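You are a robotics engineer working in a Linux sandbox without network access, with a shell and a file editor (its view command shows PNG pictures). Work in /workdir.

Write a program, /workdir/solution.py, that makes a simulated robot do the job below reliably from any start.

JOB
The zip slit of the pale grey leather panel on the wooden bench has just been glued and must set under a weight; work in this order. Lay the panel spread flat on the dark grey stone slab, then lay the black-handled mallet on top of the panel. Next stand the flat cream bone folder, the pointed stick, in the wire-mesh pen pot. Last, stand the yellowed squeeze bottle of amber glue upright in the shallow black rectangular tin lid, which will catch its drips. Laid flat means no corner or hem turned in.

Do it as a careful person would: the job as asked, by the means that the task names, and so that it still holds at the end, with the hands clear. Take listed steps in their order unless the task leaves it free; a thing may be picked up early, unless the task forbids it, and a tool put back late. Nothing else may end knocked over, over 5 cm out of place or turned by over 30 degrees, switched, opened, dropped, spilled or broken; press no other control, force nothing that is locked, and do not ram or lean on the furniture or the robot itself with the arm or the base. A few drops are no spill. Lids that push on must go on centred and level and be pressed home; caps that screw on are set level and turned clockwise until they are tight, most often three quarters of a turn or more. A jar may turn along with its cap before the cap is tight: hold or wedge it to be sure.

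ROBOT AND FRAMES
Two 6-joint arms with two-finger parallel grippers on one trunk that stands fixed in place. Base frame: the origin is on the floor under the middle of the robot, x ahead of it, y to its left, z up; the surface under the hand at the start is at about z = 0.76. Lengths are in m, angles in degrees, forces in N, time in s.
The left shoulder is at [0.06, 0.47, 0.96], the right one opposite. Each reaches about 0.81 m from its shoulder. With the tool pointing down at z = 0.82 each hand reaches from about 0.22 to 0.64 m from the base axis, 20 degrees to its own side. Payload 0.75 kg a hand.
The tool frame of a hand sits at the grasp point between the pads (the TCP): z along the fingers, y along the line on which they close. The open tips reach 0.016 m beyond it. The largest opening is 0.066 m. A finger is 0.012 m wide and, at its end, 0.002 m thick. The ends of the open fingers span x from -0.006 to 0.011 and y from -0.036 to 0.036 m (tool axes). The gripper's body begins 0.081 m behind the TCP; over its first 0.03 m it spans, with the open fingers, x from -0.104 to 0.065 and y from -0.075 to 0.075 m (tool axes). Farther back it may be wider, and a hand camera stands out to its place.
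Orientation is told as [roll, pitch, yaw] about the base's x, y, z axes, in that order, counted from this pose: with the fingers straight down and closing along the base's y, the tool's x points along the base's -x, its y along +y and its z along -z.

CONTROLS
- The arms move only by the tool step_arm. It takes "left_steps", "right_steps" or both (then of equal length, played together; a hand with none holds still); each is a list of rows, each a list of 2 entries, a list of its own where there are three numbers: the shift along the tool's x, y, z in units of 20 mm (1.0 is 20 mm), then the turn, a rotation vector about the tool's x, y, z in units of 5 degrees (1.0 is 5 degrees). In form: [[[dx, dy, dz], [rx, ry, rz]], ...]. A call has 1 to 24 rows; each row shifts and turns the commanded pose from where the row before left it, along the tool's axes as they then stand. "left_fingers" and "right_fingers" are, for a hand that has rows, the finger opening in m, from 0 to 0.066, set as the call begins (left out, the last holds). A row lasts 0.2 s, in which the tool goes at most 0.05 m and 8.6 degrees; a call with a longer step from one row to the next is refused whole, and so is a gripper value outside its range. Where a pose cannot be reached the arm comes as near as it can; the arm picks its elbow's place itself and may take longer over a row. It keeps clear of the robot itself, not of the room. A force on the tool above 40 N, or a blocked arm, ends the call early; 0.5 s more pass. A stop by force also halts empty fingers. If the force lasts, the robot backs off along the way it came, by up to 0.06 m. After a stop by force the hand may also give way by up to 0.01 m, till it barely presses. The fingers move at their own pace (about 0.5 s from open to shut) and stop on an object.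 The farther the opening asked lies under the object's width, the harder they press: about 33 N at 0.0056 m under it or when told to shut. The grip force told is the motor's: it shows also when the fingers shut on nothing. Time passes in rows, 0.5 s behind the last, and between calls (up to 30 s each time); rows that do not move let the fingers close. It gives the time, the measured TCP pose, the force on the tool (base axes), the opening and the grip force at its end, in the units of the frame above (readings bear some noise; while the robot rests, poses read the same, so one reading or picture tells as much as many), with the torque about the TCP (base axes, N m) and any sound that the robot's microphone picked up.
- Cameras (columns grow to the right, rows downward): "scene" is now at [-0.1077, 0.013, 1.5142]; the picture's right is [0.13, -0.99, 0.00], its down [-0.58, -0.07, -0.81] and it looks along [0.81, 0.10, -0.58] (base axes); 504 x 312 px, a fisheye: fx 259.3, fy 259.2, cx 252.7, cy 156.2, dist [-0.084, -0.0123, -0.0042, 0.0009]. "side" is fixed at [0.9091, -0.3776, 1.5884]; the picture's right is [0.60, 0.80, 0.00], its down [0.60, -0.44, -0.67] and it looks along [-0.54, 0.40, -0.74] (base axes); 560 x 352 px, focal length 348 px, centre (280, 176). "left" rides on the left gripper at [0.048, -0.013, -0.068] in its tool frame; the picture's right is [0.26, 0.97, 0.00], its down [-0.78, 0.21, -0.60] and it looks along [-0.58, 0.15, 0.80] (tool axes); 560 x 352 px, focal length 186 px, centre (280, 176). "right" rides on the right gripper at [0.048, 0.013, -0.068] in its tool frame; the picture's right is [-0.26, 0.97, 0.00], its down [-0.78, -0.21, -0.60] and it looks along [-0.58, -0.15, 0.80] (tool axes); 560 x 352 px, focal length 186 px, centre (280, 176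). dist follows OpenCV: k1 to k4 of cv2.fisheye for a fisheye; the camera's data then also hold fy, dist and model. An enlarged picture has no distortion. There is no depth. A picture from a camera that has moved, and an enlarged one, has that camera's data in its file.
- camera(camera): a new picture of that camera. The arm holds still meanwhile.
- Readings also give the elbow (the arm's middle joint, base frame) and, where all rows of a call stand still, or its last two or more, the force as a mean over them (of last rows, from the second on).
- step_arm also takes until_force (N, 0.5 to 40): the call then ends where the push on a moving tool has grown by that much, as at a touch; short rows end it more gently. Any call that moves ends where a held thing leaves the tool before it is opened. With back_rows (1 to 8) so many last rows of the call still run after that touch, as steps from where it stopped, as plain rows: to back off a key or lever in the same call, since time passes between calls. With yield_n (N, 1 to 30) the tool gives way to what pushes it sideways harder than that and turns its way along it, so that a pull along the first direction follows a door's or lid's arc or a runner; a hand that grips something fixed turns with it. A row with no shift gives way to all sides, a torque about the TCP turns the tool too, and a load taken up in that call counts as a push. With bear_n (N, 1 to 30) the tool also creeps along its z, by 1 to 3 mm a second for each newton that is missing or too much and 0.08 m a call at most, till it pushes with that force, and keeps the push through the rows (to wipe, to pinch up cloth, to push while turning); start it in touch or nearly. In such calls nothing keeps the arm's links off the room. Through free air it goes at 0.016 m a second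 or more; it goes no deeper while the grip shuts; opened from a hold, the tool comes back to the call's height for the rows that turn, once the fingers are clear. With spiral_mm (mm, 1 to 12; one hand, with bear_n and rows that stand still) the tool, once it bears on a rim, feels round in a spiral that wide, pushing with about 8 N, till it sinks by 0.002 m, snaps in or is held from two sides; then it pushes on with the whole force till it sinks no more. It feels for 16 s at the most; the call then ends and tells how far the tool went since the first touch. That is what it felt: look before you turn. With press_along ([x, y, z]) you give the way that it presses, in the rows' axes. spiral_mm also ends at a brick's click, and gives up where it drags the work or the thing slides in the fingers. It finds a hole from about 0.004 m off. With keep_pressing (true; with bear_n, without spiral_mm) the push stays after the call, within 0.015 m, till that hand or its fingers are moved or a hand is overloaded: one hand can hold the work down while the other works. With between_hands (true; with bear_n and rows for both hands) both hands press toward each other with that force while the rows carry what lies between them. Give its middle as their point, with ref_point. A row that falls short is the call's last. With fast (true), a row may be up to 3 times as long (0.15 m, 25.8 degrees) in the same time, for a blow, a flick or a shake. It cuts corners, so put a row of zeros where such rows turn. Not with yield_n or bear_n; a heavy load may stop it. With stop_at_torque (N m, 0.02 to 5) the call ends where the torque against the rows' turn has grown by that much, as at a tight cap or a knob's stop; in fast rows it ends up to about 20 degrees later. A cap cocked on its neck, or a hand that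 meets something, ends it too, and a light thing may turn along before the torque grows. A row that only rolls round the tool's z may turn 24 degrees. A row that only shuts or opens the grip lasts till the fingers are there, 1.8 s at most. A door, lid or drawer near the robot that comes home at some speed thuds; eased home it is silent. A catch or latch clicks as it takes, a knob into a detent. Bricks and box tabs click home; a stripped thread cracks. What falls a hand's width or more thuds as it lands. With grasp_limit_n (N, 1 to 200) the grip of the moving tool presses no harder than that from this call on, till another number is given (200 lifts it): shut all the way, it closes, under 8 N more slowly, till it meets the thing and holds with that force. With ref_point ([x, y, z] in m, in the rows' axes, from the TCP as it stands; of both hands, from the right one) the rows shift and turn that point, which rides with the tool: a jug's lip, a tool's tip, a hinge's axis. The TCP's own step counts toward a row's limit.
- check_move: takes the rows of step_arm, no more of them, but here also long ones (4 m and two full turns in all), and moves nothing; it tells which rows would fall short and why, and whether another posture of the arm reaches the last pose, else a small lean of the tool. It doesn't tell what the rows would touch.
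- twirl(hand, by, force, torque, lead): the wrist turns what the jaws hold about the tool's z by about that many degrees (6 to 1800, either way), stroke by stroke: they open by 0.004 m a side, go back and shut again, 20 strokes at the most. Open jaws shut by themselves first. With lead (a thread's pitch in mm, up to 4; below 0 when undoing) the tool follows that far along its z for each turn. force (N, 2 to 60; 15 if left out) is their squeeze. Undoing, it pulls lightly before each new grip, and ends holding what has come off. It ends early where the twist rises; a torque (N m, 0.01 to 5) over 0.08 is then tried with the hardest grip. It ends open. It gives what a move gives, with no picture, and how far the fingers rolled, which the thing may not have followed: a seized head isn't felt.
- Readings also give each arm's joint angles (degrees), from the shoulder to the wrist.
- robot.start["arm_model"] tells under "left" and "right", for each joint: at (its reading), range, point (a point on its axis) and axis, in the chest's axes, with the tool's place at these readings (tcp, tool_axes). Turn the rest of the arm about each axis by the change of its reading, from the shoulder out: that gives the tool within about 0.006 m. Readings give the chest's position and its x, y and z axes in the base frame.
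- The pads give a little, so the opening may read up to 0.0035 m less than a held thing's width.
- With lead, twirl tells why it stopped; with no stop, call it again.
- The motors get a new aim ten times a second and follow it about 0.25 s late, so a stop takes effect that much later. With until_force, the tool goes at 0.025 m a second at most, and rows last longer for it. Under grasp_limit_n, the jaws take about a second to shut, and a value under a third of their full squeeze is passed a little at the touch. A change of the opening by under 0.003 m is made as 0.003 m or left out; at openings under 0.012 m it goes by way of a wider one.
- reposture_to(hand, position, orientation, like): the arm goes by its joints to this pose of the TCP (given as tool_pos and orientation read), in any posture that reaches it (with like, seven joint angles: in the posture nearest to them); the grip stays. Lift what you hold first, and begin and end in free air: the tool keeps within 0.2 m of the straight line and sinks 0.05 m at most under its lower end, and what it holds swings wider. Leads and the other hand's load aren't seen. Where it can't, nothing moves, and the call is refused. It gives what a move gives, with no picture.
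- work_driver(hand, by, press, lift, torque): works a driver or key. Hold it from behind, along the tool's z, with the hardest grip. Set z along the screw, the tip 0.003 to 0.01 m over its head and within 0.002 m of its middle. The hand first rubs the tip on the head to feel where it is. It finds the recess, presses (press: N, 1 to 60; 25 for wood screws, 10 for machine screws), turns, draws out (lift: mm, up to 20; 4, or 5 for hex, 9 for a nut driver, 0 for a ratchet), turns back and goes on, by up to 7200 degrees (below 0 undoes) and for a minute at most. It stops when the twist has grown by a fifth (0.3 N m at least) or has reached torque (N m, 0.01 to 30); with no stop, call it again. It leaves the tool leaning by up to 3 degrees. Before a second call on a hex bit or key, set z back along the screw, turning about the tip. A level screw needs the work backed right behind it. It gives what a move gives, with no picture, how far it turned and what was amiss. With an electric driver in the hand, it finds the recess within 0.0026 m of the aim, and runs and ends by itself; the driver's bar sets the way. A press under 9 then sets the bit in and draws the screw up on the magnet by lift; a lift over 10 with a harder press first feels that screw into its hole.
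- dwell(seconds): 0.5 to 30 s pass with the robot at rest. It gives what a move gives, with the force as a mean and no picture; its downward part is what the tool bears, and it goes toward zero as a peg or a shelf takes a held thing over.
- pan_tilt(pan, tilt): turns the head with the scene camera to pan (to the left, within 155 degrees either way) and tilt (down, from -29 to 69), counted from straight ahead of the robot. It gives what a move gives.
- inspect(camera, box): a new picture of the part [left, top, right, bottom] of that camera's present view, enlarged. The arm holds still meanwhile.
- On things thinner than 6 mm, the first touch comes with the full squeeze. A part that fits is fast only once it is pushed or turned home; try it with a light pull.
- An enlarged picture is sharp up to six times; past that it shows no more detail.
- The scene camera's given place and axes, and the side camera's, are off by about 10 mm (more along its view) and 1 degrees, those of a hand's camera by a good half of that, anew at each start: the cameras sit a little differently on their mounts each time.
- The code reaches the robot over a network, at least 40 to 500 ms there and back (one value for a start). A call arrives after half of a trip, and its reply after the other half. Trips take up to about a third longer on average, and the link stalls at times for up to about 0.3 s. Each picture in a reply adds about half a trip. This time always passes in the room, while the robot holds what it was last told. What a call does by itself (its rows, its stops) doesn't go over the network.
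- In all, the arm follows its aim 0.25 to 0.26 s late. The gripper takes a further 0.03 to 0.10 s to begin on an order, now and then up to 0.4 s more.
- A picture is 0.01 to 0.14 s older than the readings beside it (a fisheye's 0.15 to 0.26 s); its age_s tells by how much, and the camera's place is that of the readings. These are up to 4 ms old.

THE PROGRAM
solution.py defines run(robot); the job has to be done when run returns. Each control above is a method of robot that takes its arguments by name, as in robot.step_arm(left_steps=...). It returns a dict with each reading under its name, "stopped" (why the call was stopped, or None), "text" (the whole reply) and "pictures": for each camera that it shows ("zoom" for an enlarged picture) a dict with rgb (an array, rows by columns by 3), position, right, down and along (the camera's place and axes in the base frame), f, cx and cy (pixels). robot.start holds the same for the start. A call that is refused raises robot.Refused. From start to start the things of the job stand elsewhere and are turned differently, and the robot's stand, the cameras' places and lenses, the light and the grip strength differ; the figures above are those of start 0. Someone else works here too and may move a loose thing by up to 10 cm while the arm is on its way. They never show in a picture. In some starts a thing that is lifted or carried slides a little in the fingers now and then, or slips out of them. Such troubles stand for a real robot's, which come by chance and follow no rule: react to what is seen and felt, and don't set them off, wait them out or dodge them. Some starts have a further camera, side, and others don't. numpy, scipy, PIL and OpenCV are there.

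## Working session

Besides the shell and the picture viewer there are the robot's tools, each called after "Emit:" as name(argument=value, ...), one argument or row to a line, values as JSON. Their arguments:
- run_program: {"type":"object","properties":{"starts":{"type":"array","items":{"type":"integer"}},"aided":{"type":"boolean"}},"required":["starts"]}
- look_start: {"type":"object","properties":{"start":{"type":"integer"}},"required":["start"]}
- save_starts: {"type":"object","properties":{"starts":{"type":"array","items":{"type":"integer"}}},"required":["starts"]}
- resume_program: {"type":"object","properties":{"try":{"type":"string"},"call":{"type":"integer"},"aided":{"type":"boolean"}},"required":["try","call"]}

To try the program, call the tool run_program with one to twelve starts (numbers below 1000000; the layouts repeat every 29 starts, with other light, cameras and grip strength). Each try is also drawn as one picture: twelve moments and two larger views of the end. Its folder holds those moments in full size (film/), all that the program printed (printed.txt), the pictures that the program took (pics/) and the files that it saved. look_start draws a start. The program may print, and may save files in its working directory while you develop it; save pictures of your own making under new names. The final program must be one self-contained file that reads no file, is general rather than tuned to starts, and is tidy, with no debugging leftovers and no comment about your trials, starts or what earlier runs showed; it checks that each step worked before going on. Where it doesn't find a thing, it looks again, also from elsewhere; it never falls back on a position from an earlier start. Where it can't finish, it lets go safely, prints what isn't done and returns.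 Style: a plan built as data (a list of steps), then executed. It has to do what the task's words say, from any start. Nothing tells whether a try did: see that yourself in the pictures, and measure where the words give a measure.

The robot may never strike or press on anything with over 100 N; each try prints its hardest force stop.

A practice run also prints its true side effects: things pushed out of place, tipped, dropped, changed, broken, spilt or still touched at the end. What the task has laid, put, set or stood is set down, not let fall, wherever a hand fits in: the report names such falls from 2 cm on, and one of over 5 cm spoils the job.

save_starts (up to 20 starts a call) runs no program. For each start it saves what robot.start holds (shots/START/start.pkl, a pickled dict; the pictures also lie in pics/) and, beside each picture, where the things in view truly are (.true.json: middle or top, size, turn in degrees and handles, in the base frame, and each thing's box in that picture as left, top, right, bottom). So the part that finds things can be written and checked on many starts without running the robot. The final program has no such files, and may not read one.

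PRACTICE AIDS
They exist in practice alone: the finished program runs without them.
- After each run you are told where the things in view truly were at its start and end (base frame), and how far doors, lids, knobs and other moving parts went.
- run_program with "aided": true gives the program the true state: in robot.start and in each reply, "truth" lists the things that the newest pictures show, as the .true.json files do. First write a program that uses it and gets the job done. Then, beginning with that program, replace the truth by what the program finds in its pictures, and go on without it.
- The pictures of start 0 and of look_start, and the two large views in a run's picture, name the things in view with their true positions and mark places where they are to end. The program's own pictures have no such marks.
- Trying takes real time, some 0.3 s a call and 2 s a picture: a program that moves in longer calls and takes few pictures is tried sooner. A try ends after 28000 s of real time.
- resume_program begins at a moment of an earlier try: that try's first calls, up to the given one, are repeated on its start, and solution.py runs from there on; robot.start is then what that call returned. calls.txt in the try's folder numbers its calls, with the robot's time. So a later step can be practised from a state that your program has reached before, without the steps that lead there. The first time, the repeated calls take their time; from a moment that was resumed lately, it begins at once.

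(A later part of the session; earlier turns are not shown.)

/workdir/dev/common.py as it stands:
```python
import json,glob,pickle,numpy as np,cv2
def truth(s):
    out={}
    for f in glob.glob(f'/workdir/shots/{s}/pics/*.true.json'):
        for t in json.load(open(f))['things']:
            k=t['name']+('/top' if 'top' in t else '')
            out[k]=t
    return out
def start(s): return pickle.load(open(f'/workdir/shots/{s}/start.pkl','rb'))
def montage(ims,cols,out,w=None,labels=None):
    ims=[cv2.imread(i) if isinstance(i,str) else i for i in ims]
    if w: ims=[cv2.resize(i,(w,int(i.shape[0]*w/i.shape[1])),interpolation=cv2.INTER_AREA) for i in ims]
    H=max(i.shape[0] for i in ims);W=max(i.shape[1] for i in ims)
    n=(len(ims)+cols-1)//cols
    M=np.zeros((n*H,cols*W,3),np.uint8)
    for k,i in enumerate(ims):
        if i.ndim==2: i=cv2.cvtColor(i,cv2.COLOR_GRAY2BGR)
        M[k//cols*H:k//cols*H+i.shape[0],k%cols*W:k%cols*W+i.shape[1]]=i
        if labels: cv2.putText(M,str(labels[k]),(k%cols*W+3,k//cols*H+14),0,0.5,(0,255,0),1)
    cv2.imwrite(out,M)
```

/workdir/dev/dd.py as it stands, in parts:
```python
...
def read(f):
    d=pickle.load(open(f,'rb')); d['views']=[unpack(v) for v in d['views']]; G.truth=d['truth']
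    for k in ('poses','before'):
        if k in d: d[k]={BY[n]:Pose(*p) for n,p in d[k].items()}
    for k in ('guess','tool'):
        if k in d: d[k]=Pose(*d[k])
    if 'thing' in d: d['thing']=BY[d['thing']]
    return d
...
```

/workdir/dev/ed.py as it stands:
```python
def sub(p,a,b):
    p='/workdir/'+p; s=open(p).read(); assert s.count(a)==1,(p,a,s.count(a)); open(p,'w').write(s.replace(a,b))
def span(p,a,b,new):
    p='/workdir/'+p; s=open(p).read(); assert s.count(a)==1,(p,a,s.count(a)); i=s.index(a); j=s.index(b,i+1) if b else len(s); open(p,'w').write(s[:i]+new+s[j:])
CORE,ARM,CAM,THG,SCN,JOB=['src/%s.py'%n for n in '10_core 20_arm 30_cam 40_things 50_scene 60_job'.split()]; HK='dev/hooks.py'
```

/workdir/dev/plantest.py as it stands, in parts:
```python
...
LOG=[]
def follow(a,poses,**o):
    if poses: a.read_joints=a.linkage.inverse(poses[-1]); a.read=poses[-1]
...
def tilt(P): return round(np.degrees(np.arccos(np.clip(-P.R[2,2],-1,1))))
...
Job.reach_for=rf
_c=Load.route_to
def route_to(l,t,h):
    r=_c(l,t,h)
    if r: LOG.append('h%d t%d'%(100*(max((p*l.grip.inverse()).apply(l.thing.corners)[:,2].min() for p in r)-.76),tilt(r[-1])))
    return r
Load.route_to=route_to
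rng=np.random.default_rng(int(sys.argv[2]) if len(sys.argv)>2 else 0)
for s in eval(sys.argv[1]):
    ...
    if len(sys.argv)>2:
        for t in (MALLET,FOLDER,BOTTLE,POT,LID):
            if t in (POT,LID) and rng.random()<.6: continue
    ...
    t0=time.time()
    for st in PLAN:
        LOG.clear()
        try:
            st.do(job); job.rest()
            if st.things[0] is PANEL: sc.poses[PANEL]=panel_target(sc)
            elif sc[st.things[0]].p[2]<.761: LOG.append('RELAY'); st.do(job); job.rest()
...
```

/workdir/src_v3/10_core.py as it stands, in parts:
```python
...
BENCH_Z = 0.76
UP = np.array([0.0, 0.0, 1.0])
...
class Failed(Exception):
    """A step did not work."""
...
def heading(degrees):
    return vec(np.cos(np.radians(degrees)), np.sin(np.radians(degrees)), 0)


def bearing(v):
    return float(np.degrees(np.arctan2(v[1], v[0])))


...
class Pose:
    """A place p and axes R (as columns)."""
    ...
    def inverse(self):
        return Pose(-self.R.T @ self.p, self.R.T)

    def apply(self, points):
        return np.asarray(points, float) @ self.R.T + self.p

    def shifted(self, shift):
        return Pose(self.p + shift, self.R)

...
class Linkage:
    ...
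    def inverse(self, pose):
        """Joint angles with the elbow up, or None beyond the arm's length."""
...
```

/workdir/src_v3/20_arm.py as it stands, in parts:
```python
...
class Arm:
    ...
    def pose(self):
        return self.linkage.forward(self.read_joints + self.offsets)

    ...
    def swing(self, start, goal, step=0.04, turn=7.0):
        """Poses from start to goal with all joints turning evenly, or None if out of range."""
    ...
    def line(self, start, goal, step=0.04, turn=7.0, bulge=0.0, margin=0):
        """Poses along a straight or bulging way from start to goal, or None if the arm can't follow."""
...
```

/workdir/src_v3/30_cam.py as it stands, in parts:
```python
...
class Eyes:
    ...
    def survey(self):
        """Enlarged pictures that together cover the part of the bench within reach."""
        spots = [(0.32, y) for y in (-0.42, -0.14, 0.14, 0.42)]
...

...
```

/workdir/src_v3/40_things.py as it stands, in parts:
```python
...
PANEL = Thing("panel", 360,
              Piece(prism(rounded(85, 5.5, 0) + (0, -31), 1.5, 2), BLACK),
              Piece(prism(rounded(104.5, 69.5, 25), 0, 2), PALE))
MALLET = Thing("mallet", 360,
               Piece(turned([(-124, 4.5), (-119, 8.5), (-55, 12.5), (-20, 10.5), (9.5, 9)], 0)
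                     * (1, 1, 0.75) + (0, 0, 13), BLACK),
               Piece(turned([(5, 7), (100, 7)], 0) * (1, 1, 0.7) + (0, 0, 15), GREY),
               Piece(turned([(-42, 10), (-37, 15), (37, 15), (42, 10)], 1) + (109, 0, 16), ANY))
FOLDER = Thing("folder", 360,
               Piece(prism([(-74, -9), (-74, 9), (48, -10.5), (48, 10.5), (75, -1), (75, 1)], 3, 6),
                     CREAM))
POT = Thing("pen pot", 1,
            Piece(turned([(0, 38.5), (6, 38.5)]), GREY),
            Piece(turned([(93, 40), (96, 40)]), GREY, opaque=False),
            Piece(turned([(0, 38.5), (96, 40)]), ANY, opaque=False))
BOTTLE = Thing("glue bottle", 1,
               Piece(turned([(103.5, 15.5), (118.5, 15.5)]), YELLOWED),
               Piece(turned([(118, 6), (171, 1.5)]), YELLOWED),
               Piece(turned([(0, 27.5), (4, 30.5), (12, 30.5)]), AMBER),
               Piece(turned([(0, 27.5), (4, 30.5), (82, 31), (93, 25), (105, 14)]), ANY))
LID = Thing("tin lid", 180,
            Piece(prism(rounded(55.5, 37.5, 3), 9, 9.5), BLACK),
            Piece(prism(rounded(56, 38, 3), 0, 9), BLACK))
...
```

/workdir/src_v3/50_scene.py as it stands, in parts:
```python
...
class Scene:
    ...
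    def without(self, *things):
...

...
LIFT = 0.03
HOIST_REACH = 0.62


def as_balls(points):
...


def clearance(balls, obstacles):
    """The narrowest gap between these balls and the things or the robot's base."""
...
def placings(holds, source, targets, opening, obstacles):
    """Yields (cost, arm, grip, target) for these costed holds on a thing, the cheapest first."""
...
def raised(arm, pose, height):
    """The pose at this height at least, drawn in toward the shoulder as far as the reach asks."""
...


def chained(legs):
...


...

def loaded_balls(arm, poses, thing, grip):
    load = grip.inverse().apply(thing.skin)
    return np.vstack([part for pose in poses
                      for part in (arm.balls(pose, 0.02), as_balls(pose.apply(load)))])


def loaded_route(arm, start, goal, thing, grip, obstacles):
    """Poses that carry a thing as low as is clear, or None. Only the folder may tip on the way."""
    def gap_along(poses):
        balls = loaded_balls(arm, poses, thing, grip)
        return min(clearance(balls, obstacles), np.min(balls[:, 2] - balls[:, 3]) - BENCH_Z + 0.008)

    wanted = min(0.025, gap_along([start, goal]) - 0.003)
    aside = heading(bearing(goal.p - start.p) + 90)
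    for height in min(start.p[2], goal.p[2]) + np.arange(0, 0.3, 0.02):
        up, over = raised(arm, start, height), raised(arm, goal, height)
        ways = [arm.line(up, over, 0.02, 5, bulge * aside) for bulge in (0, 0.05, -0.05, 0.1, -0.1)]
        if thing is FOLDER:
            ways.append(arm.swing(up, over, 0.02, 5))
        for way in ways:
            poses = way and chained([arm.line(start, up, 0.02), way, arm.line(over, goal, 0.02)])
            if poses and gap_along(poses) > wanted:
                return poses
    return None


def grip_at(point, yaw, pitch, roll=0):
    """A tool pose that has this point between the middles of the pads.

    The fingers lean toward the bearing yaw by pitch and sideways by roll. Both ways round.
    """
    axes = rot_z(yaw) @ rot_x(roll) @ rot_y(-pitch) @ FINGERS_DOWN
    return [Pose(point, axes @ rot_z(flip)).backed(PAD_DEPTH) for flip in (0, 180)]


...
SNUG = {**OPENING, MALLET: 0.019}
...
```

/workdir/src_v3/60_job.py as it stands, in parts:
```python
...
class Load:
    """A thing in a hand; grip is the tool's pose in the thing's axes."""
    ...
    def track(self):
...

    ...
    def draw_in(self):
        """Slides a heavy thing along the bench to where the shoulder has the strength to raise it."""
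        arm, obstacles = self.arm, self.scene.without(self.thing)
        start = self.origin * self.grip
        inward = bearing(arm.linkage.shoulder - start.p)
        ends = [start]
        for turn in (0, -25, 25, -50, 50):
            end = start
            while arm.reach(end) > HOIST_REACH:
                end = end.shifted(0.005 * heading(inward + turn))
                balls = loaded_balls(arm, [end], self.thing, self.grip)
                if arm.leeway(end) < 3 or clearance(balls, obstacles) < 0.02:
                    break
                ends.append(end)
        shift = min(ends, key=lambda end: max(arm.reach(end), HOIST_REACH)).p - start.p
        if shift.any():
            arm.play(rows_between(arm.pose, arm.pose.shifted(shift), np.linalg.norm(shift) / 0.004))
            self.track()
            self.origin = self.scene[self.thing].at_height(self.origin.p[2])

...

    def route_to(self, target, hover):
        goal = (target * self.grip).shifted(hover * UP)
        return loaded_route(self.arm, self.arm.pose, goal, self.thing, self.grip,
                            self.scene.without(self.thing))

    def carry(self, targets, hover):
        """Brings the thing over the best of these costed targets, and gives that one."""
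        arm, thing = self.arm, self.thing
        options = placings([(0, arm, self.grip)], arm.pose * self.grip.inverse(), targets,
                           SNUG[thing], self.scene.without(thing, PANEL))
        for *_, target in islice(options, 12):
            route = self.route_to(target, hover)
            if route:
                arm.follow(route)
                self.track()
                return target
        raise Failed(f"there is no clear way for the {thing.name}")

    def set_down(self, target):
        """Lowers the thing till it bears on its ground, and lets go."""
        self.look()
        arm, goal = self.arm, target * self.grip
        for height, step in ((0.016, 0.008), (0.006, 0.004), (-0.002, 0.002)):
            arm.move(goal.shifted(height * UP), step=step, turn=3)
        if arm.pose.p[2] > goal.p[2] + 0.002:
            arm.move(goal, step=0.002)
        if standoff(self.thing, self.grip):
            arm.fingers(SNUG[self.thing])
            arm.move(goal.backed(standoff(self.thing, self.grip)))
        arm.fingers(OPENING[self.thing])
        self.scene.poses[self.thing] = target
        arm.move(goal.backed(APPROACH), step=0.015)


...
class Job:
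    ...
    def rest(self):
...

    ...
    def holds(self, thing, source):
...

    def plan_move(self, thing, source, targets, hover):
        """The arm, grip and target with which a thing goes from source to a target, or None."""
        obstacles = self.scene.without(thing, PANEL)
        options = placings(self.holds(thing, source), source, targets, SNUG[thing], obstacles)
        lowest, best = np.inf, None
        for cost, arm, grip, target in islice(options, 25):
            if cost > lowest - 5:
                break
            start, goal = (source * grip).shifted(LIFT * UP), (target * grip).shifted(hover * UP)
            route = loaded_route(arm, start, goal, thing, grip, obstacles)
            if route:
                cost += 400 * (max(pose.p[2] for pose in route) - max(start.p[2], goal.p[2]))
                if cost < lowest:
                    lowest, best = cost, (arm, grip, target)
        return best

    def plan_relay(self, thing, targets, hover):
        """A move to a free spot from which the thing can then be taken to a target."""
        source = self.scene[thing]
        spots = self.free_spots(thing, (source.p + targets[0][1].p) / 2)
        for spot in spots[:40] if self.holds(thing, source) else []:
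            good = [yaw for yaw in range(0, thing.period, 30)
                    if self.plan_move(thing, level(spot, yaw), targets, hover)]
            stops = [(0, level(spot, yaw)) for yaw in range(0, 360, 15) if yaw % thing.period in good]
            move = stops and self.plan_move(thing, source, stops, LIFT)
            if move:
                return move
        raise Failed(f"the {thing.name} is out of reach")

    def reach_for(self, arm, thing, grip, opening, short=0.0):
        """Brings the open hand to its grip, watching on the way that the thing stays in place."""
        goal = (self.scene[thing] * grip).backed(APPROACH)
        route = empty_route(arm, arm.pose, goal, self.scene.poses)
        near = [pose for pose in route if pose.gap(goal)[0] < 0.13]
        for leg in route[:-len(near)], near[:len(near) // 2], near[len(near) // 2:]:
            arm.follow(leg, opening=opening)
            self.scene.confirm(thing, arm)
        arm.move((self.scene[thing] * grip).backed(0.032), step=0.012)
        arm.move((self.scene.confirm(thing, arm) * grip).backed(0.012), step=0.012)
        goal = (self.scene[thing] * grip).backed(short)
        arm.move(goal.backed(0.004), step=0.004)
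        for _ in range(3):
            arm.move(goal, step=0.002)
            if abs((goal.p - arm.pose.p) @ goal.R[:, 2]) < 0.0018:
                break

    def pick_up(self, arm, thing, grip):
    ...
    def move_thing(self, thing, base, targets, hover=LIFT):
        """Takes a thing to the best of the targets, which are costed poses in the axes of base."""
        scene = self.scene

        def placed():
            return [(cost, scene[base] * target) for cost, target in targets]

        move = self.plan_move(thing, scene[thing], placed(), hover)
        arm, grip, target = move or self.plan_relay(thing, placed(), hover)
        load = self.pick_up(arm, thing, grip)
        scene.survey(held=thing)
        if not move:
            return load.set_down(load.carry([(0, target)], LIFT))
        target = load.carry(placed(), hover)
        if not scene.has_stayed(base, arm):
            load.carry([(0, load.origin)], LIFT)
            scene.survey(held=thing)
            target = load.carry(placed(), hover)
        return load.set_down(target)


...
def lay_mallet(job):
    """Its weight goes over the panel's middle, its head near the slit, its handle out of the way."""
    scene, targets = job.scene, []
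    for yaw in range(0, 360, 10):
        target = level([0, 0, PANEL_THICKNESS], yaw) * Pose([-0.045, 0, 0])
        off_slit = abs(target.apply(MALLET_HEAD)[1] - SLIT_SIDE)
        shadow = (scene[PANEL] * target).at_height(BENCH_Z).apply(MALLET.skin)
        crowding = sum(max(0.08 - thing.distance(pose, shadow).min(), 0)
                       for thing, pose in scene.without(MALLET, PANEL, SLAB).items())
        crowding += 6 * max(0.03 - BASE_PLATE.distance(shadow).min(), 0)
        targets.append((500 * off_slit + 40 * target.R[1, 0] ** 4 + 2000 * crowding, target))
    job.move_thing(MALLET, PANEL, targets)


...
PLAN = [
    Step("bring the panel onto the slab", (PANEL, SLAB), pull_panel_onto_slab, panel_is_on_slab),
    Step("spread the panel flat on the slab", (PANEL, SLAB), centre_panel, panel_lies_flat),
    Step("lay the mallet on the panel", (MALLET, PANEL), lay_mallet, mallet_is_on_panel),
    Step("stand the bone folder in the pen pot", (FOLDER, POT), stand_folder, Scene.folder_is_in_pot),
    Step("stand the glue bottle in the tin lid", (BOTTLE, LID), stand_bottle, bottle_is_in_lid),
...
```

View /workdir/dev/v.png

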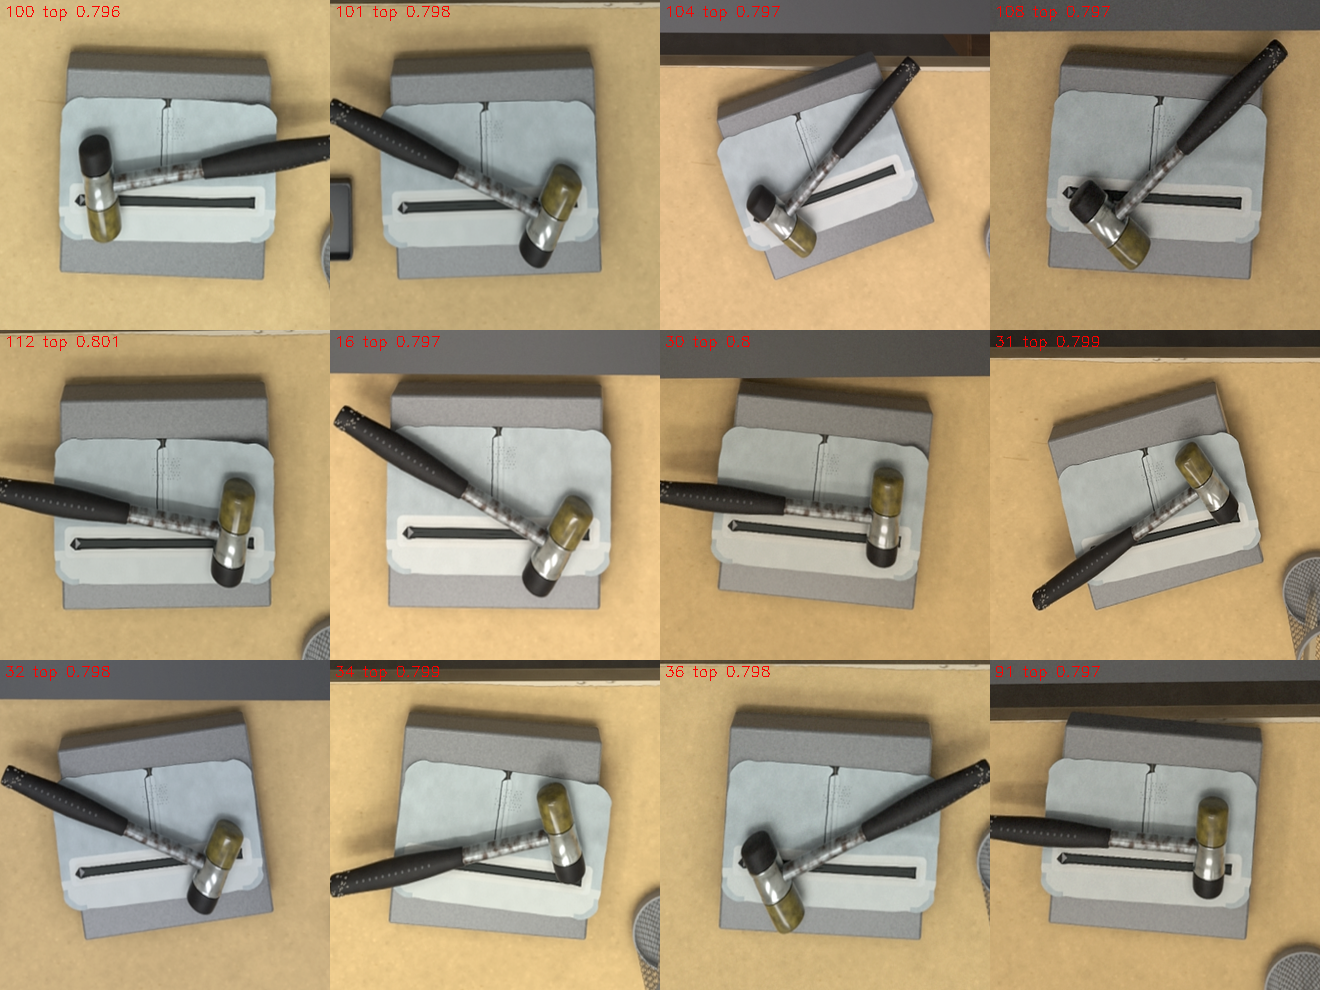

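```bash
cd /workdir && python - <<'E'
exec(open('dev/ed.py').read())
sub(JOB,"Pose([-0.045, 0, 0])","Pose([-0.03, 0, 0])")
sub(JOB,"@ goal.R[:, 2]) < 0.0018:","@ goal.R[:, 2]) < 0.0018 or arm.force[2] > 10:")
span(JOB,"    def route_to(self","    def set_down",'''    def carry(self, targets, hover):
        """Brings the thing over the best of these costed targets, and gives that one."""
        source = self.arm.pose * self.grip.inverse()
        move = best_move(self.scene, self.thing, [(0, self.arm, self.grip)], source, targets, hover)
        if not move:
            raise Failed(f"there is no clear way for the {self.thing.name}")
        self.arm.follow(move.route)
        self.track()
        return move.target

''')
span(JOB,"    def plan_move(self","    def plan_relay",'''    def plan_move(self, thing, source, targets, hover):
        lifted = source.shifted(LIFT * UP)
        return best_move(self.scene, thing, self.holds(thing, source), lifted, targets, hover)

''')
span(JOB,"        move = self.plan_move(thing, scene[thing], placed(), hover)","        target = load.carry(placed(), hover)\n        if not",'''        direct = self.plan_move(thing, scene[thing], placed(), hover)
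        move = direct or self.plan_relay(thing, placed(), hover)
        load = self.pick_up(move.arm, thing, move.grip)
        scene.survey(held=thing)
        if not direct:
            return load.set_down(load.carry([(0, move.target)], LIFT))
''')
span(SCN,"def loaded_route(","def grip_at",'''def crossings(arm, start, goal, may_tip):
    """Yields ways from start to goal: straight, curved, and turning only early or only late."""
    aside = heading(bearing(goal.p - start.p) + 90)
    for bulge in (0, 0.05, -0.05, 0.1, -0.1):
        yield arm.line(start, goal, 0.02, 5, bulge * aside)
    if may_tip:
        yield arm.swing(start, goal, 0.02, 5)
    for bulge, axes in product((0, 0.07, -0.07, 0.14, -0.14), (start.R, goal.R)):
        via = Pose((start.p + goal.p) / 2 + bulge * aside, axes)
        yield chained([arm.line(start, via, 0.02, 5), arm.line(via, goal, 0.02, 5)])


def loaded_route(arm, start, goal, thing, grip, obstacles, most_rise):
    """Poses that carry a thing as low as is clear, or None. Only the folder may tip on the way."""
    def gap_at(pose):
        balls = loaded_balls(arm, pose, thing, grip)
        return min(clearance(balls, obstacles), np.min(balls[:, 2] - balls[:, 3]) - BENCH_Z + 0.008)

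    wanted = min(0.028, gap_at(start), gap_at(goal)) - 0.003
    low, high = sorted([start.p[2], goal.p[2]])
    for height in np.arange(low, high + most_rise, 0.02):
        up, over = raised(arm, start, height), raised(arm, goal, height)
        for way in filter(None, crossings(arm, up, over, thing is FOLDER)):
            poses = chained([arm.line(start, up, 0.02), way, arm.line(over, goal, 0.02)])
            if poses and all(gap_at(pose) > wanted for pose in poses):
                return poses
    return None


Move = namedtuple("Move", "arm grip target route")


def best_move(scene, thing, holds, source, targets, hover):
    """How a thing that is held up at source best gets over one of the costed targets, or None."""
    obstacles = scene.without(thing, PANEL)
    options = placings(holds, source, targets, SNUG[thing], obstacles)
    lowest, best = np.inf, None
    for cost, arm, grip, target in islice(options, 25):
        if cost > lowest - 5:
            break
        start, goal = source * grip, (target * grip).shifted(hover * UP)
        most_rise = min((lowest - cost) / RISE_COST, 0.25)
        route = loaded_route(arm, start, goal, thing, grip, obstacles, most_rise)
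        if route:
            rise = max(pose.p[2] for pose in route) - max(start.p[2], goal.p[2])
            lowest, best = cost + RISE_COST * rise, Move(arm, grip, target, route)
    return best


''')
span(SCN,"def loaded_balls(","def crossings",'''def loaded_balls(arm, pose, thing, grip):
    return np.vstack([arm.balls(pose, 0.02), as_balls((pose * grip.inverse()).apply(thing.skin))])


''')
sub(JOB,"loaded_balls(arm, [end],","loaded_balls(arm, end,")
sub(SCN,"HOIST_REACH = 0.62\n","HOIST_REACH = 0.62\nRISE_COST = 800\n")
span('dev/plantest.py',"_c=Load.route_to","rng=np.random.default_rng(int",'''_bm=best_move
def best_move(sc,t,H,*a):
    m=_bm(sc,t,H,*a)
    if m and len(H)==1 and H[0][0]==0: LOG.append('h%d n%d t%d'%(100*(max((p*m.grip.inverse()).apply(t.corners)[:,2].min() for p in m.route)-.76),len(m.route),tilt(m.route[-1])))
    return m
''')
sub('dev/plantest.py',"for t in (MALLET,FOLDER,BOTTLE,POT,LID):","for t in (MALLET,FOLDER,BOTTLE,POT,LID) if int(sys.argv[2])<10 else [FOLDER]:")
sub('dev/plantest.py',"    for st in PLAN:","    for st in PLAN if len(sys.argv)<3 or int(sys.argv[2])<10 else PLAN[1:4]:")
sub('dev/plantest.py',"            st.do(job); job.rest()\n            if","            if st is not PLAN[1] or len(sys.argv)<3: st.do(job); job.rest()\n            if")
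E
export OMP_NUM_THREADS=1; ( (timeout 570 python dev/plantest.py 'range(29)' > /tmp/p1.txt; timeout 200 python dev/plantest.py 'range(29)' 13 > /tmp/q13.txt ) 2>&1 & for k in 10 11 12; do timeout 190 python dev/plantest.py 'range(29)' $k > /tmp/q$k.txt 2>&1; done & wait); wc -l /tmp/p1.txt /tmp/q*; cut -d'|' -f3- /tmp/p1.txt; grep  "FAIL\|Error\|RELAY" /tmp/q1*.txt | cut -c1-250
```

```text
Traceback (most recent call last):
  File "/workdir/dev/plantest.py", line 49, in <module>
    if st is not PLAN[1] or len(sys.argv)<3: st.do(job); job.rest()
                                             ~~~~~^^^^^
  File "/workdir/src/60_job.py", line 314, in lay_mallet
    job.move_thing(MALLET, PANEL, targets)
    ~~~~~~~~~~~~~~^^^^^^^^^^^^^^^^^^^^^^^^
  File "/workdir/src/60_job.py", line 204, in move_thing
    if not scene.has_stayed(base, arm):
                                  ^^^
NameError: name 'arm' is not defined. Did you mean: 'Arm'?
Traceback (most recent call last):
  File "/workdir/dev/plantest.py", line 49, in <module>
    if st is not PLAN[1] or len(sys.argv)<3: st.do(job); job.rest()
                                             ~~~~~^^^^^
  File "/workdir/src/60_job.py", line 314, in lay_mallet
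    job.move_thing(MALLET, PANEL, targets)
    ~~~~~~~~~~~~~~^^^^^^^^^^^^^^^^^^^^^^^^
  File "/workdir/src/60_job.py", line 204, in move_thing
    if not scene.has_stayed(base, arm):
                                  ^^^
NameError: name 'arm' is not defined. Did you mean: 'Arm'?
   0 /tmp/p1.txt
  11 /tmp/q10.txt
  11 /tmp/q11.txt
  11 /tmp/q12.txt
   0 /tmp/q13.txt
  33 total
/tmp/q10.txt:NameError: name 'arm' is not defined. Did you mean: 'Arm'?
/tmp/q11.txt:NameError: name 'arm' is not defined. Did you mean: 'Arm'?
/tmp/q12.txt:NameError: name 'arm' is not defined. Did you mean: 'Arm'?
```

```bash
cd /workdir && ls && wc -l src/*.py && grep -n "has_stayed" src/*.py && sed -n 120,260p src/60_job.py
```

```text
dev
pics
runs
shots
solution.py
src
src_v1
src_v2
src_v3
start0
  155 src/10_core.py
  216 src/20_arm.py
  268 src/30_cam.py
  249 src/40_things.py
  433 src/50_scene.py
  383 src/60_job.py
 1704 total
src/50_scene.py:229:    def has_stayed(self, thing, arm):
src/60_job.py:204:        if not scene.has_stayed(base, arm):
src/60_job.py:255:    if not scene.has_stayed(SLAB, arm):
        spots = Grid.places(30 * np.argwhere(room[::30, ::30] > wanted)[:, ::-1])
        return sorted(spots, key=lambda spot: np.linalg.norm(spot - near))

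    def put_back(self):
        """Sets down what a hand still holds: where it came from, or on a free spot nearby."""
        load, self.load = self.load, None
        if load and load.arm.holding:
            places = [load.origin] + [Pose(spot, load.origin.R)
                                      for spot in self.free_spots(load.thing, load.origin.p)[:20]]
            targets = [(1000 * load.origin.gap(place)[0], place)
                       for place in places if self.scene.has_room(load.thing, place)]
            load.set_down(load.carry(targets, LIFT))

    def let_go(self):
        """Lowers whatever is still held till it touches, and opens the hand."""
        for arm in self.arms:
            if arm.holding:
                arm.play(rows_between(arm.pose, arm.pose.at_height(BENCH_Z + 0.03)), until_force=25)
                arm.fingers(arm.opening + 0.02)

    def holds(self, thing, source):
        obstacles = self.scene.without(thing, PANEL)
        return holds_on(self.arms, source, GRIPS[thing], SNUG[thing], obstacles)

    def plan_move(self, thing, source, targets, hover):
        lifted = source.shifted(LIFT * UP)
        return best_move(self.scene, thing, self.holds(thing, source), lifted, targets, hover)

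    def plan_relay(self, thing, targets, hover):
        """A move to a free spot from which the thing can then be taken to a target."""
        source = self.scene[thing]
        spots = self.free_spots(thing, (source.p + targets[0][1].p) / 2)
        for spot in spots[:40] if self.holds(thing, source) else []:
            good = [yaw for yaw in range(0, thing.period, 30)
                    if self.plan_move(thing, level(spot, yaw), targets, hover)]
            stops = [(0, level(spot, yaw)) for yaw in range(0, 360, 15) if yaw % thing.period in good]
            move = stops and self.plan_move(thing, source, stops, LIFT)
            if move:
                return move
        raise Failed(f"the {thing.name} is out of reach")

    def reach_for(self, arm, thing, grip, opening, short=0.0):
        """Brings the open hand to its grip, watching on the way that the thing stays in place."""
        goal = (self.scene[thing] * grip).backed(APPROACH)
        route = empty_route(arm, arm.pose, goal, self.scene.poses)
        near = [pose for pose in route if pose.gap(goal)[0] < 0.13]
        for leg in route[:-len(near)], near[:len(near) // 2], near[len(near) // 2:]:
            arm.follow(leg, opening=opening)
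            self.scene.confirm(thing, arm)
        arm.move((self.scene[thing] * grip).backed(0.032), step=0.012)
        arm.move((self.scene.confirm(thing, arm) * grip).backed(0.012), step=0.012)
        goal = (self.scene[thing] * grip).backed(short)
        arm.move(goal.backed(0.004), step=0.004)
        for _ in range(3):
            arm.move(goal, step=0.002)
            if abs((goal.p - arm.pose.p) @ goal.R[:, 2]) < 0.0018 or arm.force[2] > 10:
                break

    def pick_up(self, arm, thing, grip):
        self.reach_for(arm, thing, grip, OPENING[thing], standoff(thing, grip))
        if standoff(thing, grip):
            arm.fingers(SNUG[thing])
            arm.move(self.scene[thing] * grip, step=0.002)
        arm.fingers(SHUT[thing])
        if not arm.holding:
            arm.misses.append(self.scene[thing] * grip)
        self.load = Load(self.scene, arm, thing, grip)
        self.load.lift()
        return self.load

    def move_thing(self, thing, base, targets, hover=LIFT):
        """Takes a thing to the best of the targets, which are costed poses in the axes of base."""
        scene = self.scene

        def placed():
            return [(cost, scene[base] * target) for cost, target in targets]

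        direct = self.plan_move(thing, scene[thing], placed(), hover)
        move = direct or self.plan_relay(thing, placed(), hover)
        load = self.pick_up(move.arm, thing, move.grip)
        scene.survey(held=thing)
        if not direct:
            return load.set_down(load.carry([(0, move.target)], LIFT))
        target = load.carry(placed(), hover)
        if not scene.has_stayed(base, arm):
            load.carry([(0, load.origin)], LIFT)
            scene.survey(held=thing)
            target = load.carry(placed(), hover)
        return load.set_down(target)


# ---------------------------------------------------------------- the panel

PANEL_PITCHES = (0, -12, 12, -24, 24)

# Height, distance still to go and length of a row, for each leg on which the panel is laid down
LAYING_LEGS = [(0.065, 0.12, 0.012), (0.035, 0.03, 0.012), (0.02, 0, 0.008), (0.004, 0, 0.008)]
UNFOLDING_LEGS = [(0.2, 0.12, 0.015), (0.16, 0.16, 0.015), (0.1, 0.1, 0.012), *LAYING_LEGS[1:]]


def panel_target(scene):
    """The middle of the slab, along the side of it that is nearest to the panel's own bearing."""
    yaw = bearing(scene[PANEL].R[:, 0])
    yaw += wrap(bearing(scene[SLAB].R[:, 0]) - yaw, 90)
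    return level(scene[SLAB].p, yaw).at_height(SLAB_TOP)


def plan_panel_move(job, spot, yaws, targets):
    """The arm, grip and target for moving the panel with both fingertips on it at a spot."""
    grips = low_grips([0, 0, 0], OPENING[PANEL], 0, PANEL_PITCHES)
    grips = [(3 * cost, level(spot, yaw) * grip) for cost, grip in grips for yaw in yaws]
    source, obstacles = job.scene[PANEL], job.scene.without(PANEL, SLAB)
    holds = holds_on(job.arms, source, grips, OPENING[PANEL], obstacles)
    for _, *move in placings(holds, source, targets, OPENING[PANEL], obstacles):
        return move
    raise Failed("the panel is out of reach")


def pull_panel_onto_slab(job):
    """Pinches up the end that is nearer the slab and draws it across, so that the rest trails flat."""
    scene = job.scene
    slab = scene[SLAB].at_height(SLAB_TOP)
    end = np.sign(scene[PANEL].inverse().apply(slab.p)[0])
    spots = [PINCH_SPOT * (share * end, 1, 1) for share in (1, 1.1, 0.85, 0.7, 0.55)]
    spot = max(spots, key=lambda spot: min(abs(scene.inset(SLAB, scene[PANEL].apply(spot))), 0.016))
    course = bearing(slab.p - scene[PANEL].apply(-spot))
    targets = []
    for yaw, pitch, short in product(range(0, 360, 90), PANEL_PITCHES, (0, 0.02, 0.04)):
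        target = slab * level([0, 0, 0], yaw) * Pose([-end * short, 0, 0])
        swerve = abs(wrap(bearing(end * target.R[:, 0]) - course))
        targets.append((2 * swerve + abs(pitch) + 1000 * short,
                        turned_about(target, target.apply(spot), pitch * target.R[:, 1])))
    arm, grip, target = plan_panel_move(job, spot, [0], targets)

    job.reach_for(arm, PANEL, grip, OPENING[PANEL], short=0.001)
    if not scene.has_stayed(SLAB, arm):
        raise Moved("the slab is no longer where it was")
    arm.press(22)
    arm.fingers(0.0)
    for _ in range(2):
        arm.move((scene[PANEL] * grip).at_height(SLAB_TOP + 0.09), step=0.012)
```

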